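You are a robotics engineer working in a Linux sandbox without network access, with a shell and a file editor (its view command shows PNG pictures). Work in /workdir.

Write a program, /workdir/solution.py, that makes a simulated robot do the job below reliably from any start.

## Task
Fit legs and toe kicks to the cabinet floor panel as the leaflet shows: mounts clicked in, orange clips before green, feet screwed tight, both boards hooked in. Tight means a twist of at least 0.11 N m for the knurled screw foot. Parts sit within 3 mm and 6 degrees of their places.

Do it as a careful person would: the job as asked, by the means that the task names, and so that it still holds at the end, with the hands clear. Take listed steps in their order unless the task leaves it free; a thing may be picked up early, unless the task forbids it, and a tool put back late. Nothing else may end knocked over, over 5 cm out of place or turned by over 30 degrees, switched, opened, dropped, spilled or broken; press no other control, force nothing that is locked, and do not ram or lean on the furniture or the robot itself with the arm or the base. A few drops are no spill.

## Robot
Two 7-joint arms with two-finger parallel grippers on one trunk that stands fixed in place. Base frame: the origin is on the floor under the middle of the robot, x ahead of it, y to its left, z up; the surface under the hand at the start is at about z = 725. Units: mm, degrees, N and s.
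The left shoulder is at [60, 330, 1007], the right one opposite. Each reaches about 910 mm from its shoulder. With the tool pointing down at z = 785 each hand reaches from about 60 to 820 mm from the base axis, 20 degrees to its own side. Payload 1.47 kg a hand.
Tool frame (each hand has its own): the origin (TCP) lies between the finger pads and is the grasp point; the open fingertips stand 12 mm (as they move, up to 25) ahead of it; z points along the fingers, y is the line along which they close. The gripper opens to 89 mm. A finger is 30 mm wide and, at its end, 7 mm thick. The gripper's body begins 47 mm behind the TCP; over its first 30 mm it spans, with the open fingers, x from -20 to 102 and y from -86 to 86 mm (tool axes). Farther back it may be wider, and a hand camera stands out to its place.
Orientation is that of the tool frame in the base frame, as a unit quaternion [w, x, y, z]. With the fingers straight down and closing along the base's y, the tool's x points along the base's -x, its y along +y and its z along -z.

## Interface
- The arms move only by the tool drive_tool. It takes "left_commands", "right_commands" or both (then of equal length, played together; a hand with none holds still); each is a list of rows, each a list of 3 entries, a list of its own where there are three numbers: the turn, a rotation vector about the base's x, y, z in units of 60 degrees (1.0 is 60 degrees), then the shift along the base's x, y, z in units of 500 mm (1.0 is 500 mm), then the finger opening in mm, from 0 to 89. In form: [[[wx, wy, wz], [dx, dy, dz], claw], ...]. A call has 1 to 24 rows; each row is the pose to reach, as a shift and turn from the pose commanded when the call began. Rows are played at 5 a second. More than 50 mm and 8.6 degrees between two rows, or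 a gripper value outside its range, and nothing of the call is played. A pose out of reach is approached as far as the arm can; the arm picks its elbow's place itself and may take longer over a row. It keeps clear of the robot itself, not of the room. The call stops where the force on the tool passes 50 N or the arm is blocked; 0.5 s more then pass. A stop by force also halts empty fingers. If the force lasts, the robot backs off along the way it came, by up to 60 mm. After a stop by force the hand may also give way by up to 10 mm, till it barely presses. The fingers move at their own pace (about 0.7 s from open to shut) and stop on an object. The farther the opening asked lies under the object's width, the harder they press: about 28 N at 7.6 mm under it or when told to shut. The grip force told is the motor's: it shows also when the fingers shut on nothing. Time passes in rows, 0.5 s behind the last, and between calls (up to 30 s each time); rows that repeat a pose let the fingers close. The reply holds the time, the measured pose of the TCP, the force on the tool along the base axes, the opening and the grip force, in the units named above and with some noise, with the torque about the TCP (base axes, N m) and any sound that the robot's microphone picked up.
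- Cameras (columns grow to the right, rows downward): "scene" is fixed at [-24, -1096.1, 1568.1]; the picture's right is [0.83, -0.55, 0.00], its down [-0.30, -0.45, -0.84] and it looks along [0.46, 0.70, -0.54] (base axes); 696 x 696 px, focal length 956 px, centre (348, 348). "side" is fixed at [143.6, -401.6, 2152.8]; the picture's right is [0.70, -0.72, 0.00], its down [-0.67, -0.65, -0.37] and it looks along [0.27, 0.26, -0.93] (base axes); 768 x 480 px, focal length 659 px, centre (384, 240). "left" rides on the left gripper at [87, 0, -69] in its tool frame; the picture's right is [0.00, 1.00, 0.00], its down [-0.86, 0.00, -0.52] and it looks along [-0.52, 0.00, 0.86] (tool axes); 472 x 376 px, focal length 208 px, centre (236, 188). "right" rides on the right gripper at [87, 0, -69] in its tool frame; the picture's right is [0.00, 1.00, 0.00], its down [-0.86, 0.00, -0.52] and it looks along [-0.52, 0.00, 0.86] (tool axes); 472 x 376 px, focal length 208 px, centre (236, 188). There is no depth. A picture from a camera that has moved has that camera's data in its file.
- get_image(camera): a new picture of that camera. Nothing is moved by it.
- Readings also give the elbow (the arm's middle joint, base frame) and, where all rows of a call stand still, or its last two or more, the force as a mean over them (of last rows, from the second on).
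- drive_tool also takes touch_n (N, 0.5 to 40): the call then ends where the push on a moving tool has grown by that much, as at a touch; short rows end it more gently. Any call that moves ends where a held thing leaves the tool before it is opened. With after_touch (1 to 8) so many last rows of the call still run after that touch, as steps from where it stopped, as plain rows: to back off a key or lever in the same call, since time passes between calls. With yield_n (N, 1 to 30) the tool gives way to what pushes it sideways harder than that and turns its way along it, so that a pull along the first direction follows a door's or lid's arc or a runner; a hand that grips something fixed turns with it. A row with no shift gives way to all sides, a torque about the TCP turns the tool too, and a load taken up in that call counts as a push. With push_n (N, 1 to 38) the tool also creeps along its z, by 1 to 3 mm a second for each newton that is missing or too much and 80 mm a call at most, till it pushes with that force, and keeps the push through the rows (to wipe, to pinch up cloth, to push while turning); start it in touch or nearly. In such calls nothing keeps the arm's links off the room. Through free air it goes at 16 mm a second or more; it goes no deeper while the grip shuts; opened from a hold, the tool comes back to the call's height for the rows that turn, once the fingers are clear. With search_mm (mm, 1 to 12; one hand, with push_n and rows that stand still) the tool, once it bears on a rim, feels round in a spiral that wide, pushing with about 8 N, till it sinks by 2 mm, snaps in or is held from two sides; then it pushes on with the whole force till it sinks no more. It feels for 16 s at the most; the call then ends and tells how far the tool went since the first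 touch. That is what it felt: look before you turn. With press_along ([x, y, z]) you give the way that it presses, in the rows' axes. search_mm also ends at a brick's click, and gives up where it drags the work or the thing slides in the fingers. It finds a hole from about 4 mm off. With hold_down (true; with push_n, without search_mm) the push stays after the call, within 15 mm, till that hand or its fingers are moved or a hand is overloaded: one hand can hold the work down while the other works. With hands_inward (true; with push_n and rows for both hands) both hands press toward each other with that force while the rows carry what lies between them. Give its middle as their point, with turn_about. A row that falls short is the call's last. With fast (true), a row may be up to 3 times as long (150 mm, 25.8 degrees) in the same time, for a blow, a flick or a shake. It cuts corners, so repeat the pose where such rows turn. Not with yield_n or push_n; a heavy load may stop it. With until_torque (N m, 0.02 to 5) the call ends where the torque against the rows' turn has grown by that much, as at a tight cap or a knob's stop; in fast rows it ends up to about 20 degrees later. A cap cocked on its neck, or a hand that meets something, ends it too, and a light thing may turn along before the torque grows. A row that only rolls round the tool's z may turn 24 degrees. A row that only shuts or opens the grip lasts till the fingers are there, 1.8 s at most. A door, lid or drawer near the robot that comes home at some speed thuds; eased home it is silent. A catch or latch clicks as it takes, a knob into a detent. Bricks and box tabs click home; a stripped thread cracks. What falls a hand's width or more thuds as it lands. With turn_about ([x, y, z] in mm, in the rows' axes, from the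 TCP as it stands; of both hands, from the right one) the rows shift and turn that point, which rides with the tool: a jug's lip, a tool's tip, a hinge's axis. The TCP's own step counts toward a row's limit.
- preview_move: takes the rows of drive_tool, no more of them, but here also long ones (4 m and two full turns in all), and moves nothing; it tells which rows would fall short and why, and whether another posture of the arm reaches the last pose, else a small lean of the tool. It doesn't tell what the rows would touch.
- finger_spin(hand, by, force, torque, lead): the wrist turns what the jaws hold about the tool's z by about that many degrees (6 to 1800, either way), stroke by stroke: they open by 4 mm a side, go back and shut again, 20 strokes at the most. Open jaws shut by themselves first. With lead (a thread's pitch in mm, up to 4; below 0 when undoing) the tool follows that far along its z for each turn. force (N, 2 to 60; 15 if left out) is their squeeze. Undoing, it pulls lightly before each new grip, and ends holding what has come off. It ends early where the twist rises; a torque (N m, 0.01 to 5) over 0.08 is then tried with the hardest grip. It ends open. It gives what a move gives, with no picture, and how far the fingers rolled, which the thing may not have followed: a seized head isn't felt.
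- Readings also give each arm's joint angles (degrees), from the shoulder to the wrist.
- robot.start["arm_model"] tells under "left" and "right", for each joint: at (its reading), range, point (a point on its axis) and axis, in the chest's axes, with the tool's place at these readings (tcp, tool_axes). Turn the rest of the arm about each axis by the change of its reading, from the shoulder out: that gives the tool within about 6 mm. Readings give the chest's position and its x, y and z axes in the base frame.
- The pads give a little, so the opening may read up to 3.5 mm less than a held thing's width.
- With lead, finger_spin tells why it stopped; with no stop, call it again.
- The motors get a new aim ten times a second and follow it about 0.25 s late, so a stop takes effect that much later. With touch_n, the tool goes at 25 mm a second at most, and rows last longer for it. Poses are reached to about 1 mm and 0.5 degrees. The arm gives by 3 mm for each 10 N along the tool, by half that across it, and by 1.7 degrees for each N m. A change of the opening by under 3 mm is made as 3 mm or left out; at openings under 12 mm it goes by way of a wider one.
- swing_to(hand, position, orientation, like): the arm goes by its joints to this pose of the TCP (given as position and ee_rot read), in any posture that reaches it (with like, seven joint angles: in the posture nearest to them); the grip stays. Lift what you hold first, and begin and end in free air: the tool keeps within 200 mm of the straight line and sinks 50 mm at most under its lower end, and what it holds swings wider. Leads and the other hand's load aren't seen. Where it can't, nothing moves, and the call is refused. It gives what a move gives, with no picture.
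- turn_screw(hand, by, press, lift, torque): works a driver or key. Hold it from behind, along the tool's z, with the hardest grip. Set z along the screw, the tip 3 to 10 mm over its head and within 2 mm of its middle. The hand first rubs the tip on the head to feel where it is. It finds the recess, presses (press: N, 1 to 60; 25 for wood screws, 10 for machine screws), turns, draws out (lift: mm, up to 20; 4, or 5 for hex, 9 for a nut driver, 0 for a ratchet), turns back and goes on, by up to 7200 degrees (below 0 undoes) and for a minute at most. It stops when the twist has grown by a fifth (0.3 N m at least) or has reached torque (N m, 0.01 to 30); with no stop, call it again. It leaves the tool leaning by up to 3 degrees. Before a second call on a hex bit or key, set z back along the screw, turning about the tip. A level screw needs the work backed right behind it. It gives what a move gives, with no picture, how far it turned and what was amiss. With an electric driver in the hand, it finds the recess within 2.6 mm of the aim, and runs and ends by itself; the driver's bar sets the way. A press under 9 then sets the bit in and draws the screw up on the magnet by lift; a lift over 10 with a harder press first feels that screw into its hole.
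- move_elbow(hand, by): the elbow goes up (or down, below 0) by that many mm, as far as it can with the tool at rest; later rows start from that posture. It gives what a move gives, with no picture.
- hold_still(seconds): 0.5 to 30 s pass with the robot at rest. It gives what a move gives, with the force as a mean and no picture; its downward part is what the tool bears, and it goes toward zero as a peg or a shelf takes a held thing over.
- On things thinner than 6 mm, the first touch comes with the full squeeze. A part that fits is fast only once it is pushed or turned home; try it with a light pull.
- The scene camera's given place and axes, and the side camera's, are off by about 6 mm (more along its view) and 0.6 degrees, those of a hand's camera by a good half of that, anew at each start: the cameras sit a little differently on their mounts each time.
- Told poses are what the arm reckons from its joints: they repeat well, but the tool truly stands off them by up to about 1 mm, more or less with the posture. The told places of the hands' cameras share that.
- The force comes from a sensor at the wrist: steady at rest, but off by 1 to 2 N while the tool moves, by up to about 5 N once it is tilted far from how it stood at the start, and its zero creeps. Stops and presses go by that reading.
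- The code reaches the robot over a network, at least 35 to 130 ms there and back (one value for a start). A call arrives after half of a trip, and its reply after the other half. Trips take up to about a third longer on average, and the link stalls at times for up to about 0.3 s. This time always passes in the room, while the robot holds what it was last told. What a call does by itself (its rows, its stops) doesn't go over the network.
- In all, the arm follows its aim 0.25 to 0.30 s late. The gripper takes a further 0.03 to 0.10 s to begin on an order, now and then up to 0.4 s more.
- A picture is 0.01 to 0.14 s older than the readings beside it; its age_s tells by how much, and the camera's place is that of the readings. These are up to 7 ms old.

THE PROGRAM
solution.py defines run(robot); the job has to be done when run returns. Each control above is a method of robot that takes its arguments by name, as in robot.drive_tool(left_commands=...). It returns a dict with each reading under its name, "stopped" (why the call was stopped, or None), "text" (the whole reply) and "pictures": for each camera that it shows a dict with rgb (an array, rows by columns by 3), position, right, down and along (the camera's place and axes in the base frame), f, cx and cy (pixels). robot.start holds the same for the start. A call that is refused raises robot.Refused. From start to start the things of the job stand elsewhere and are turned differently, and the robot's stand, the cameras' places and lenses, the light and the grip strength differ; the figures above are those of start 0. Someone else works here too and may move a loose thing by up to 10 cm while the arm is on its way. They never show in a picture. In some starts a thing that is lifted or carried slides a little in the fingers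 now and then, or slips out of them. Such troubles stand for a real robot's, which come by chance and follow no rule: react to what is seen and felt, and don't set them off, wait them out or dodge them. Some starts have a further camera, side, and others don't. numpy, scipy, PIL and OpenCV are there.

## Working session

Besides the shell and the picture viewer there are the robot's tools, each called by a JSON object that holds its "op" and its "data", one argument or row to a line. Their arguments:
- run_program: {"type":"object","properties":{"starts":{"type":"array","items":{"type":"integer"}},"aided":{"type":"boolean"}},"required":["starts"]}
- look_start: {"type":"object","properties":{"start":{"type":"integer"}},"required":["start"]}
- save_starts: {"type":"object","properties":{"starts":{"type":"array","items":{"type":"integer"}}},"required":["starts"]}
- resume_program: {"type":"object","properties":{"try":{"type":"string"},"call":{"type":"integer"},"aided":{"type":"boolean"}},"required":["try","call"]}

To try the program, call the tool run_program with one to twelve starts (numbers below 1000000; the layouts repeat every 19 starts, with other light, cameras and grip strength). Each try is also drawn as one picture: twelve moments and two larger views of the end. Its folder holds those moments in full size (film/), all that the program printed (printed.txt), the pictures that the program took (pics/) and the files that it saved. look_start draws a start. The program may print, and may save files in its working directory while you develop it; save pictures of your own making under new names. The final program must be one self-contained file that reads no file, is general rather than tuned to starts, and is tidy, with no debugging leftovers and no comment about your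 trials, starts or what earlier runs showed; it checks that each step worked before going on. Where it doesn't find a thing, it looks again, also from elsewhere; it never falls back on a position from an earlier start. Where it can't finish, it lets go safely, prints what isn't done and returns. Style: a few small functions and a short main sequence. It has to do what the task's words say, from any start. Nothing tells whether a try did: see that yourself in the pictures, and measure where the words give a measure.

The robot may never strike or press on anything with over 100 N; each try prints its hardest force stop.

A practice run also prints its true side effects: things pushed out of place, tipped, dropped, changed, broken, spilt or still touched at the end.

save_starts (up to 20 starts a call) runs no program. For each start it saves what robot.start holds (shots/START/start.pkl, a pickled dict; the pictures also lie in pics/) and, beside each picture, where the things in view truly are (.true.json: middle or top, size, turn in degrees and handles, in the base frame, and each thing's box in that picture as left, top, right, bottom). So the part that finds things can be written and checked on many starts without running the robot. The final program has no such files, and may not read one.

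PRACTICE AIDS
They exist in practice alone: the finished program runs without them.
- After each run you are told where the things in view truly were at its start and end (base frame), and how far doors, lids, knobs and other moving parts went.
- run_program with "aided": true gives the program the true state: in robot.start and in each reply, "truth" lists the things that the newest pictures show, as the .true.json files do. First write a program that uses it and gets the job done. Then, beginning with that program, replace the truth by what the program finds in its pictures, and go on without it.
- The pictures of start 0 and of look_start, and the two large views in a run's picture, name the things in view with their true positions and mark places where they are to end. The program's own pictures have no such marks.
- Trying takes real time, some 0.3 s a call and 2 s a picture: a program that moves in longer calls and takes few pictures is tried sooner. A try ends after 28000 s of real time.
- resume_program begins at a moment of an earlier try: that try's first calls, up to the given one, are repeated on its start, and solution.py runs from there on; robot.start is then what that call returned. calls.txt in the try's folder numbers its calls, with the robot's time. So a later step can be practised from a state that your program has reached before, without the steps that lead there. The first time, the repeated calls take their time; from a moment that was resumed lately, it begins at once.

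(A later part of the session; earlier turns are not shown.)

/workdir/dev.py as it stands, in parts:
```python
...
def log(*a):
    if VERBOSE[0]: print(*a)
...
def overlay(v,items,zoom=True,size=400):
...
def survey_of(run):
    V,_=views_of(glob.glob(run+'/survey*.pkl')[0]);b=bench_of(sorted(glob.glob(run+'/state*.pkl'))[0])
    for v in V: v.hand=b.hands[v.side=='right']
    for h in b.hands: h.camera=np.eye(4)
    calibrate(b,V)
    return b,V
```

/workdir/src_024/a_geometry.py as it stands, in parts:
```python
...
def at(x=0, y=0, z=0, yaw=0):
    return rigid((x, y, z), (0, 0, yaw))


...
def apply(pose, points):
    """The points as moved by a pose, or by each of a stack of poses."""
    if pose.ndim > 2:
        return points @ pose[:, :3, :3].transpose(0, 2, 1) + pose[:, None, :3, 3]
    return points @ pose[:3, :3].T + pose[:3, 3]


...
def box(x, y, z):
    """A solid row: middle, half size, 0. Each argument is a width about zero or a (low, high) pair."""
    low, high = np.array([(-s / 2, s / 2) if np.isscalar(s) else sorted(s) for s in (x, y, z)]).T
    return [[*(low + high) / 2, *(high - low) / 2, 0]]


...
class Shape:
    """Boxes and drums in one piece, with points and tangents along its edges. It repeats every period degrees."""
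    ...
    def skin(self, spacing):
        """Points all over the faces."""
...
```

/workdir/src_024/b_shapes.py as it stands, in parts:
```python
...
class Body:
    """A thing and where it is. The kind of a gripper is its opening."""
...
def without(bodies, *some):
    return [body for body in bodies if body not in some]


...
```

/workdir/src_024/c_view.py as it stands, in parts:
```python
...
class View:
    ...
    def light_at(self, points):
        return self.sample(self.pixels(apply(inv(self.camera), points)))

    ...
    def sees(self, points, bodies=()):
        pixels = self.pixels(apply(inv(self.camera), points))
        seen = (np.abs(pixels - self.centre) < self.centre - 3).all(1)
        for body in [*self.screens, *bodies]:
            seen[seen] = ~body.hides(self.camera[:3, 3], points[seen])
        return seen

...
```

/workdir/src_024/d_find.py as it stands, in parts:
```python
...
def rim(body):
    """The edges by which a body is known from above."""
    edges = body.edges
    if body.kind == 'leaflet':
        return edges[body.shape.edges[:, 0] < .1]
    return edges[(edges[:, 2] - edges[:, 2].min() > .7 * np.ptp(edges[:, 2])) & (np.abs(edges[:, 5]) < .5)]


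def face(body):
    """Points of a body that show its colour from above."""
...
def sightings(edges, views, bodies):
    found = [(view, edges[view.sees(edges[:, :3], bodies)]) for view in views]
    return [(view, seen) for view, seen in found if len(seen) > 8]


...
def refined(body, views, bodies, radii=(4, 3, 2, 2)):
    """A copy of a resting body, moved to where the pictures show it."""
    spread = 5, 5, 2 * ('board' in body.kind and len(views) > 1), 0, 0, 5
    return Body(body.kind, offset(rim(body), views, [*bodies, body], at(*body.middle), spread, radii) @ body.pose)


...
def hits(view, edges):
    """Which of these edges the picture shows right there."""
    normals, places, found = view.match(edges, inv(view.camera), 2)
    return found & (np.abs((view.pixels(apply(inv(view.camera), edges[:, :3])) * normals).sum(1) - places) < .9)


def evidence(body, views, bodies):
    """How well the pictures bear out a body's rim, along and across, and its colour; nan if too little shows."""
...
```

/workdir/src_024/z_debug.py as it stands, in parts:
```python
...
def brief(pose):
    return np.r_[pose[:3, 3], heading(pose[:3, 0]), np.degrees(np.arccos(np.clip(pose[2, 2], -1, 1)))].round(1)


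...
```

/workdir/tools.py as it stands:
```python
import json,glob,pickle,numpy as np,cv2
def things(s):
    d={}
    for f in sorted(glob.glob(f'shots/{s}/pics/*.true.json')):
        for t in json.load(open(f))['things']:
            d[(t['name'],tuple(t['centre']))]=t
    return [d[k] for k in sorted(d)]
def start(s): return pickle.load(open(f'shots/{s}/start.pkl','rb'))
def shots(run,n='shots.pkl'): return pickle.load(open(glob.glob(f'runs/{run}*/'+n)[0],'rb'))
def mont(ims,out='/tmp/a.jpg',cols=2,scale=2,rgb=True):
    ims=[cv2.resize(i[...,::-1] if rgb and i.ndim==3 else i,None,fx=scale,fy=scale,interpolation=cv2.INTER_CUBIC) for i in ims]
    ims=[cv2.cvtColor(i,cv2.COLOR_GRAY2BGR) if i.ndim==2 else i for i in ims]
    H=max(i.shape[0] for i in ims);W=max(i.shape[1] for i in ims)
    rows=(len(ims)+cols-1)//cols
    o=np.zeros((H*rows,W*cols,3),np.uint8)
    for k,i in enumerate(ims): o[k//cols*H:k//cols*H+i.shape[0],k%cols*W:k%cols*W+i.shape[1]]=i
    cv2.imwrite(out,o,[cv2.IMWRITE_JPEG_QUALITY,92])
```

View /workdir/runs/024_start105/film.png

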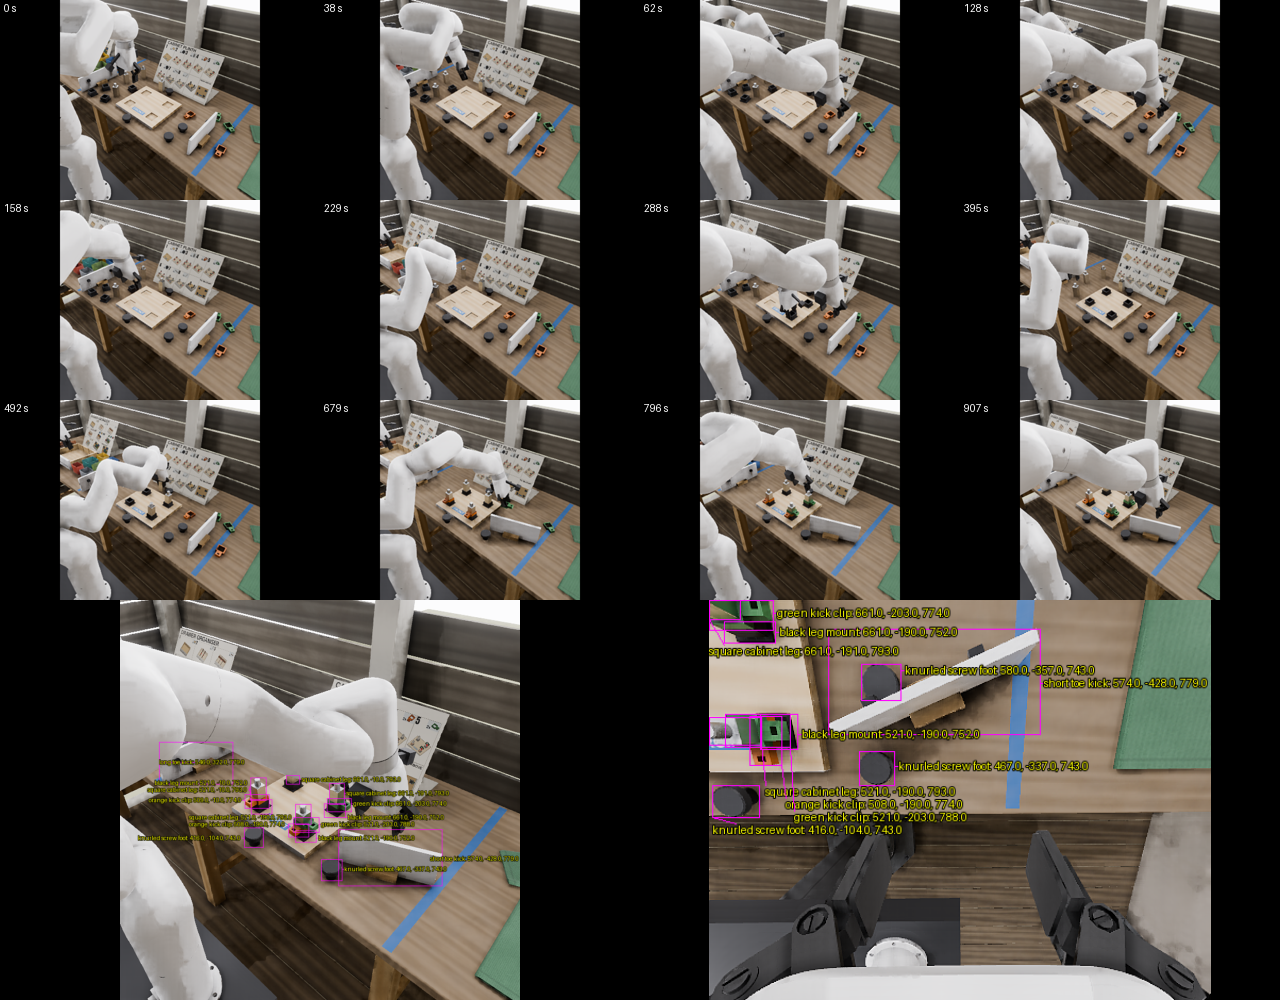

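```bash
cd /workdir && grep "find .* board\|calibrate" runs/024_start105/log.txt | cut -c1-200; grep -h "find short board" runs/024*/log.txt | cut -c1-100; cat > s14.py <<'E'
from dev import *
b,V=survey_of(sys.argv[1]);ims=[]
body=Body('short board',at(576,-478,729,1));body=refined(body,V,[]);print(brief(body.pose),evidence(body,V,[]))
for v,seen in sightings(rim(body),V,[body]):
    h=hits(v,seen);ims.append(overlay(v,[(seen,(255,0,0)),(seen[h],(0,255,0))],zoom=False,size=380))
mont(ims[:12],cols=4,scale=1)
E
python3 s14.py runs/024_start105
```

```text
  79   88.3 calibrate [-6.62  4.56 -6.09  0.13 -0.52  0.17  0.53  2.05 -1.05 -0.06 -0.02  0.41 -2.33 -0.27  0.    0.    0.   -0.45] [ 589.7 -100.   725. ] [array([0.94, 1.  , 1.1 ]), array([0.84, 1.  
  79   88.3 find long board [(0.81, 546.0, 329.0), (0.51, 546.0, 329.0), (0.47, 528.0, 329.0)]
  79   88.3 find short board [(0.2, 592.0, -541.0), (0.19, 567.0, -540.0), (0.19, 593.0, -543.0)]
 129  161.8 find short board [(0.22, 776.0, -201.0), (0.21, 776.0, -201.0), (0.2, 776.0, -155.0)]
 163  204.8 find short board [(0.21, 772.0, -235.0), (0.19, 772.0, -236.0), (0.18, 772.0, -201.0)]
 594  799.8 find long board [(0.85, 546.0, 329.0), (0.56, 546.0, 329.0), (0.49, 528.0, 329.0)]
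 594  799.8 find short board [(0.15, 590.0, -542.0), (0.13, 589.0, -542.0), (0.13, 784.0, -146.0)]
 644  855.6 find short board [(0.17, 777.0, -82.0), (0.14, 778.0, -81.0), (0.13, 779.0, -153.0)]
 678  897.6 find short board [(0.22, 778.0, -166.0), (0.17, 777.0, -167.0), (0.15, 778.0, -80.0)]
  79   83.0 find short board [(0.79, 760.0, -513.0), (0.6, 760.0, -513.0), (0.5, 778.0, -514.0)]
 387  503.5 find short board [(0.75, 760.0, -513.0), (0.45, 760.0, -513.0), (0.44, 778.0, -514.0)]
  79   88.3 find short board [(0.2, 592.0, -541.0), (0.19, 567.0, -540.0), (0.19, 593.0, -543.0)]
 129  161.8 find short board [(0.22, 776.0, -201.0), (0.21, 776.0, -201.0), (0.2, 776.0, -155.0)]
 163  204.8 find short board [(0.21, 772.0, -235.0), (0.19, 772.0, -236.0), (0.18, 772.0, -201.0)]
 594  799.8 find short board [(0.15, 590.0, -542.0), (0.13, 589.0, -542.0), (0.13, 784.0, -146.0)]
 644  855.6 find short board [(0.17, 777.0, -82.0), (0.14, 778.0, -81.0), (0.13, 779.0, -153.0)]
 678  897.6 find short board [(0.22, 778.0, -166.0), (0.17, 777.0, -167.0), (0.15, 778.0, -80.0)]
  79   85.0 find short board [(0.81, 620.0, -446.0), (0.49, 638.0, -441.0), (0.47, 620.0, -446.0)]
  79   84.5 find short board [(0.85, 630.0, -422.0), (0.51, 630.0, -422.0), (0.44, 648.0, -420.0)]
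  79   86.0 find short board [(0.78, 647.0, -385.0), (0.57, 647.0, -385.0), (0.42, 600.0, -385.0)]
  79   84.8 find short board [(0.85, 599.0, -482.0), (0.58, 599.0, -482.0), (0.38, 581.0, 352.0)]
  79   83.7 find short board [(0.84, 755.0, -473.0), (0.46, 733.0, -469.0), (0.35, 772.0, -476.0)]
  81   88.9 find short board [(0.85, 732.0, -475.0), (0.48, 721.0, -513.0), (0.32, 732.0, -475.0)]
 232  295.5 find short board [(0.74, 732.0, -475.0), (0.41, 726.0, -497.0), (0.35, 737.0, -457.0)]
  79   83.6 find short board [(0.76, 582.0, -530.0), (0.64, 582.0, -530.0), (0.34, 600.0, -533.0)]
 142  172.0 find short board [(0.69, 581.0, -531.0), (0.57, 581.0, -530.0), (0.36, 600.0, -533.0)]
  79   88.2 find short board [(0.65, 597.0, -487.0), (0.45, 597.0, -487.0), (0.24, 617.0, -487.0)]
  79   86.7 find short board [(0.83, 639.0, -424.0), (0.47, 639.0, -424.0), (0.35, 616.0, -423.0)]
 242  297.9 find short board [(0.82, 639.0, -424.0), (0.55, 639.0, -424.0), (0.3, 617.0, -424.0)]
  79   84.0 find short board [(0.81, 610.0, -521.0), (0.39, 610.0, -521.0), (0.39, 628.0, -522.0)]
 541  745.4 find short board [(0.9, 610.0, -521.0), (0.41, 628.0, -522.0), (0.39, 610.0, -521.0)]
[ 576.6 -478.1  728.5    1.2    0. ] [0.94183865 0.85915493 0.00478469]
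```

View /tmp/a.jpg

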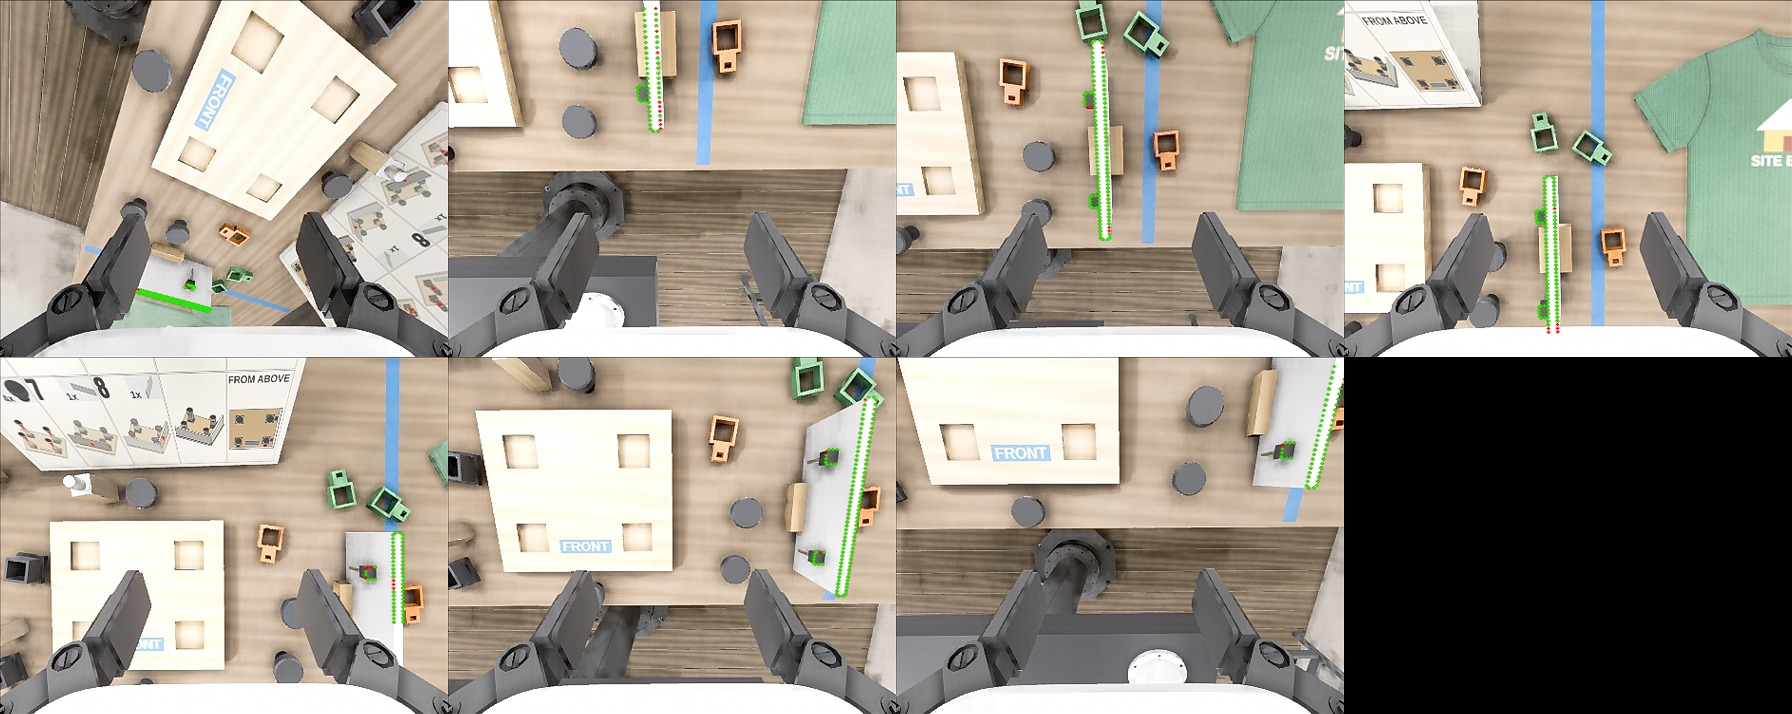

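```bash
cd /workdir && cat > s15.py <<'E'
from dev import *
import collections
R=collections.defaultdict(list)
for run in sorted(glob.glob('runs/02[014]_start*')):
    b,V=survey_of(run)
    if '105' in run: b.loose.append(refined(Body('short board',at(576,-478,729,1)),V,[]))
    boards=[x for x in b.loose if 'board' in x.kind]
    for h in b.hands:
        own=[v for v in V if v.hand is h]
        def lr(L): L=np.vstack(L);return np.log(np.median(L/L[:,1:2],0))[[0,2]]
        fing=[]
        for v in own:
            p=apply(v.screens[0].pose,Shape(box(20,(46,52),(-15,8))+box(20,(-52,-46),(-15,8)),1000).skin(3));fing.append(v.light_at(p[None])[0])
        est={'none':np.zeros(2),'panel':np.log(h.cast)[[0,2]],'finger':lr(fing)}
        groups={'board':boards,'leg':[x for x in b.loose if x.kind=='leg'],'black':[x for x in b.loose if x.kind in('foot','mount')],'panel':[b.panel],'green':[x for x in b.loose if x.kind=='green clip'],'orange':[x for x in b.loose if x.kind=='orange clip']}
        for g,bodies in groups.items():
            L=[v.light_at(face(x)[None])[0,v.sees(face(x),without(boards,x))] for x in bodies for v in own]
            if sum(map(len,L))>100:
                for k,e in est.items(): R[g,k].append(lr(L)-e)
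                R[g,'bright'].append(np.median(np.vstack(L),0)[[0,2]])
        L=np.vstack([v.light[40:200,60:-60].reshape(-1,3)[::50] for v in own])
        for k,e in est.items(): R['table',k].append(lr([L])-e)
for k,v in R.items():
    v=np.array(v);d=v[:,0]-v[:,1] if k[1]!='bright' else v[:,1];print(k,len(v),'r-b',np.percentile(d,[0,10,50,90,100]).round(2),'r-g',np.percentile(v[:,0],[0,10,50,90,100]).round(2))
E
python3 s15.py
```

```text
('board', 'none') 62 r-b [-0.26 -0.17 -0.01  0.11  0.18] r-g [-0.16 -0.1   0.    0.07  0.11]
('board', 'panel') 62 r-b [-0.07 -0.04  0.05  0.18  0.28] r-g [-0.02 -0.01  0.02  0.07  0.18]
('board', 'finger') 62 r-b [-0.36 -0.3  -0.1   0.16  0.27] r-g [-0.21 -0.16 -0.07  0.08  0.15]
('board', 'bright') 62 r-b [0.33 0.53 0.66 0.84 1.  ] r-g [0.26 0.52 0.65 0.82 1.  ]
('leg', 'none') 51 r-b [-0.28 -0.17 -0.    0.14  0.18] r-g [-0.16 -0.11  0.    0.08  0.1 ]
('leg', 'panel') 51 r-b [-0.07 -0.05  0.06  0.18  0.28] r-g [-0.02 -0.01  0.03  0.07  0.18]
('leg', 'finger') 51 r-b [-0.36 -0.27 -0.1   0.11  0.22] r-g [-0.21 -0.15 -0.08  0.06  0.12]
('leg', 'bright') 51 r-b [0.19 0.3  0.46 0.71 0.9 ] r-g [0.15 0.32 0.47 0.7  0.89]
('black', 'none') 62 r-b [-0.56 -0.41 -0.06  0.18  0.33] r-g [-0.24 -0.18  0.01  0.13  0.22]
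('black', 'panel') 62 r-b [-0.36 -0.16  0.01  0.21  0.35] r-g [-0.14 -0.08  0.04  0.13  0.2 ]
('black', 'finger') 62 r-b [-0.19 -0.19 -0.15 -0.11 -0.07] r-g [-0.08 -0.07 -0.06 -0.04 -0.02]
('black', 'bright') 62 r-b [0.02 0.03 0.05 0.09 0.13] r-g [0.01 0.03 0.05 0.08 0.13]
('panel', 'none') 62 r-b [-0.01  0.16  0.36  0.52  0.64] r-g [-0.05  0.03  0.15  0.24  0.29]
('panel', 'panel') 62 r-b [0.42 0.42 0.43 0.43 0.43] r-g [0.18 0.18 0.18 0.18 0.18]
('panel', 'finger') 62 r-b [-0.11  0.06  0.27  0.51  0.68] r-g [-0.09 -0.01  0.09  0.21  0.29]
('panel', 'bright') 62 r-b [0.19 0.34 0.43 0.6  0.85] r-g [0.23 0.51 0.61 0.78 1.  ]
('green', 'none') 58 r-b [-0.47 -0.29 -0.02  0.14  0.27] r-g [-1.03 -0.87 -0.69 -0.51 -0.38]
('green', 'panel') 58 r-b [-0.33 -0.11  0.04  0.18  0.29] r-g [-1.   -0.85 -0.65 -0.43 -0.36]
('green', 'finger') 58 r-b [-0.26 -0.23 -0.14 -0.01  0.16] r-g [-0.99 -0.92 -0.78 -0.57 -0.34]
('green', 'bright') 58 r-b [0.05 0.09 0.15 0.28 0.34] r-g [0.04 0.1  0.15 0.25 0.31]
('orange', 'none') 60 r-b [0.94 1.24 1.72 2.27 2.57] r-g [0.54 0.68 0.91 1.11 1.18]
('orange', 'panel') 60 r-b [1.36 1.44 1.82 2.28 2.54] r-g [0.75 0.79 0.93 1.06 1.14]
('orange', 'finger') 60 r-b [0.91 1.19 1.59 2.27 2.58] r-g [0.52 0.65 0.83 1.04 1.18]
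('orange', 'bright') 60 r-b [0.02 0.05 0.09 0.18 0.24] r-g [0.19 0.41 0.56 0.72 0.88]
('table', 'none') 62 r-b [0.28 0.4  0.7  1.03 1.12] r-g [0.08 0.13 0.31 0.44 0.5 ]
('table', 'panel') 62 r-b [0.56 0.61 0.8  0.95 0.99] r-g [0.23 0.27 0.34 0.4  0.48]
('table', 'finger') 62 r-b [0.37 0.51 0.64 0.74 0.85] r-g [0.12 0.18 0.26 0.29 0.37]
```

```bash
cd /workdir && cat > s16.py <<'E'
from dev import *
import collections
D=[]
for run in sorted(glob.glob('runs/0[12][0-9]_start*')):
    if not glob.glob(run+'/survey*') or int(run[5:8])<17: continue
    try: b,V=survey_of(run)
    except Exception as e: print(run,e);continue
    if '105' in run: b.loose.append(refined(Body('short board',at(576,-478,729,1)),V,[]))
    boards=[x for x in b.loose if 'board' in x.kind]
    for h in b.hands:
        own=[v for v in V if v.hand is h];fing=[]
        for v in own:
            p=apply(v.screens[0].pose,Shape(box(20,(46,52),(-15,8))+box(20,(-52,-46),(-15,8)),1000).skin(3));fing.append(v.light_at(p[None])[0])
        groups={'board':boards,'leg':[x for x in b.loose if x.kind=='leg'],'black':[x for x in b.loose if x.kind in('foot','mount')],'panel':[b.panel],'stand':[x for x in b.fixtures if x.kind=='stand'],'green':[x for x in b.loose if x.kind=='green clip'],'orange':[x for x in b.loose if x.kind=='orange clip']}
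        d={'run':run,'fing':fing}
        for g,bodies in groups.items():
            L=[np.c_[l:=v.light_at(face(x)[None])[0,v.sees(face(x),without(boards,x))],np.full(len(l),v.grey[1])] for x in bodies for v in own]
            if sum(map(len,L))>100: d[g]=np.vstack(L)[::3]
        d['table']=np.vstack([np.c_[l:=v.light[40:200,60:-60].reshape(-1,3)[::150],np.full(len(l),v.grey[1])] for v in own]);D.append(d)
pickle.dump(D,open('/tmp/col.pkl','wb'));print(len(D))
E
python3 s16.py; cat > s17.py <<'E'
import pickle,numpy as np
D=pickle.load(open('/tmp/col.pkl','rb'))
for name,n,k in ('first',1,0),('first',1,.5),('first',1,.8),('first',1,1),('all',99,.8):
    print(name,k)
    for g in 'board','leg','black','panel','stand','table','green','orange':
        v=[]
        for d in D:
            if g in d:
                F=np.vstack(d['fing'][:n]);c=np.log(np.median(F/F[:,1:2],0)/[1.06,1,.92]);L=d[g][:,:3]
                x=np.log(L)-c*(1-k*L[:,1:2]);v.append(np.median(np.c_[x[:,0]-x[:,2],x[:,0]-x[:,1],x[:,1]-np.log(d[g][:,3])],0))
        print('  ',g,*np.percentile(v,[0,5,50,95,100],axis=0).round(2).T)
E
python3 s17.py
```

```text
102
first 0
   board [-0.25 -0.21  0.08  0.38  0.41] [-0.14 -0.12 -0.    0.15  0.21] [1.   1.12 1.57 2.05 2.26]
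   leg [-0.21 -0.17  0.07  0.33  0.37] [-0.14 -0.1   0.    0.13  0.18] [0.33 0.82 1.3  1.61 1.72]
   black [-0.08 -0.06 -0.    0.05  0.1 ] [-0.02 -0.02  0.01  0.04  0.06] [-1.3  -1.21 -1.   -0.78 -0.68]
   panel [0.01 0.09 0.44 0.72 0.84] [-0.03  0.01  0.16  0.3   0.35] [0.9  0.99 1.36 1.65 1.84]
   stand [0.51 0.66 1.22 1.52 1.6 ] [0.17 0.24 0.44 0.55 0.58] [-0.14 -0.    0.34  1.    1.45]
   table [0.52 0.56 0.83 0.97 1.01] [0.19 0.21 0.33 0.4  0.43] [0.1  0.14 0.3  0.45 0.78]
   green [-0.16 -0.13  0.01  0.2   0.3 ] [-0.94 -0.86 -0.71 -0.46 -0.33] [0.01 0.31 0.61 1.02 1.08]
   orange [1.03 1.22 1.89 2.51 2.85] [0.57 0.65 0.92 1.16 1.26] [-0.09  0.03  0.4   0.64  0.83]
first 0.5
   board [-0.15 -0.12  0.04  0.22  0.26] [-0.11 -0.07  0.    0.1   0.11] [1.   1.12 1.57 2.05 2.26]
   leg [-0.15 -0.11  0.04  0.19  0.24] [-0.1  -0.07 -0.    0.08  0.09] [0.33 0.82 1.3  1.61 1.72]
   black [-0.07 -0.06 -0.    0.05  0.1 ] [-0.02 -0.01  0.01  0.04  0.06] [-1.3  -1.21 -1.   -0.78 -0.68]
   panel [0.11 0.19 0.44 0.63 0.7 ] [-0.    0.05  0.16  0.25  0.29] [0.9  0.99 1.36 1.65 1.84]
   stand [0.5  0.66 1.22 1.51 1.6 ] [0.19 0.26 0.44 0.54 0.57] [-0.14 -0.    0.34  1.    1.45]
   table [0.55 0.58 0.83 0.94 0.98] [0.21 0.22 0.33 0.39 0.42] [0.1  0.14 0.3  0.45 0.78]
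   green [-0.1  -0.08 -0.01  0.11  0.17] [-0.93 -0.85 -0.71 -0.48 -0.36] [0.01 0.31 0.61 1.02 1.08]
   orange [1.06 1.24 1.87 2.49 2.82] [0.59 0.67 0.92 1.16 1.25] [-0.09  0.03  0.4   0.64  0.83]
first 0.8
   board [-0.19 -0.08  0.02  0.15  0.19] [-0.16 -0.05  0.    0.06  0.08] [1.   1.12 1.57 2.05 2.26]
   leg [-0.18 -0.08  0.02  0.13  0.19] [-0.13 -0.05 -0.01  0.05  0.07] [0.33 0.82 1.3  1.61 1.72]
   black [-0.07 -0.05 -0.    0.05  0.1 ] [-0.02 -0.01  0.01  0.03  0.06] [-1.3  -1.21 -1.   -0.78 -0.68]
   panel [0.13 0.21 0.43 0.58 0.65] [0.   0.07 0.17 0.23 0.27] [0.9  0.99 1.36 1.65 1.84]
   stand [0.5  0.69 1.21 1.52 1.61] [0.19 0.25 0.43 0.54 0.56] [-0.14 -0.    0.34  1.    1.45]
   table [0.54 0.59 0.82 0.93 0.95] [0.2  0.24 0.33 0.38 0.41] [0.1  0.14 0.3  0.45 0.78]
   green [-0.08 -0.06 -0.01  0.07  0.13] [-0.92 -0.85 -0.72 -0.49 -0.38] [0.01 0.31 0.61 1.02 1.08]
   orange [1.08 1.27 1.86 2.48 2.79] [0.61 0.69 0.92 1.15 1.25] [-0.09  0.03  0.4   0.64  0.83]
first 1
   board [-0.22 -0.09  0.02  0.11  0.15] [-0.19 -0.06  0.    0.06  0.07] [1.   1.12 1.57 2.05 2.26]
   leg [-0.19 -0.07  0.03  0.11  0.16] [-0.16 -0.05  0.    0.05  0.07] [0.33 0.82 1.3  1.61 1.72]
   black [-0.07 -0.05 -0.    0.04  0.09] [-0.02 -0.01  0.01  0.03  0.06] [-1.3  -1.21 -1.   -0.78 -0.68]
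   panel [0.09 0.2  0.41 0.54 0.62] [-0.01  0.07  0.17  0.22  0.26] [0.9  0.99 1.36 1.65 1.84]
   stand [0.49 0.67 1.2  1.51 1.61] [0.2  0.25 0.44 0.55 0.56] [-0.14 -0.    0.34  1.    1.45]
   table [0.52 0.6  0.81 0.93 0.94] [0.19 0.24 0.33 0.38 0.4 ] [0.1  0.14 0.3  0.45 0.78]
   green [-0.09 -0.06 -0.02  0.06  0.11] [-0.91 -0.86 -0.72 -0.5  -0.39] [0.01 0.31 0.61 1.02 1.08]
   orange [1.09 1.28 1.86 2.48 2.77] [0.62 0.7  0.92 1.14 1.25] [-0.09  0.03  0.4   0.64  0.83]
all 0.8
   board [-0.2  -0.09  0.02  0.13  0.17] [-0.16 -0.05 -0.    0.06  0.08] [1.   1.12 1.57 2.05 2.26]
   leg [-0.2  -0.07  0.02  0.12  0.16] [-0.14 -0.05 -0.01  0.05  0.06] [0.33 0.82 1.3  1.61 1.72]
   black [-0.08 -0.06 -0.02  0.02  0.05] [-0.02 -0.01  0.    0.02  0.03] [-1.3  -1.21 -1.   -0.78 -0.68]
   panel [0.12 0.2  0.42 0.55 0.64] [-0.    0.07  0.16  0.22  0.27] [0.9  0.99 1.36 1.65 1.84]
   stand [0.49 0.66 1.18 1.5  1.61] [0.19 0.25 0.43 0.54 0.55] [-0.14 -0.    0.34  1.    1.45]
   table [0.53 0.58 0.8  0.91 0.94] [0.19 0.23 0.32 0.37 0.4 ] [0.1  0.14 0.3  0.45 0.78]
   green [-0.11 -0.07 -0.03  0.06  0.11] [-0.92 -0.85 -0.72 -0.5  -0.39] [0.01 0.31 0.61 1.02 1.08]
   orange [1.06 1.26 1.83 2.48 2.78] [0.61 0.68 0.91 1.15 1.22] [-0.09  0.03  0.4   0.64  0.83]
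```

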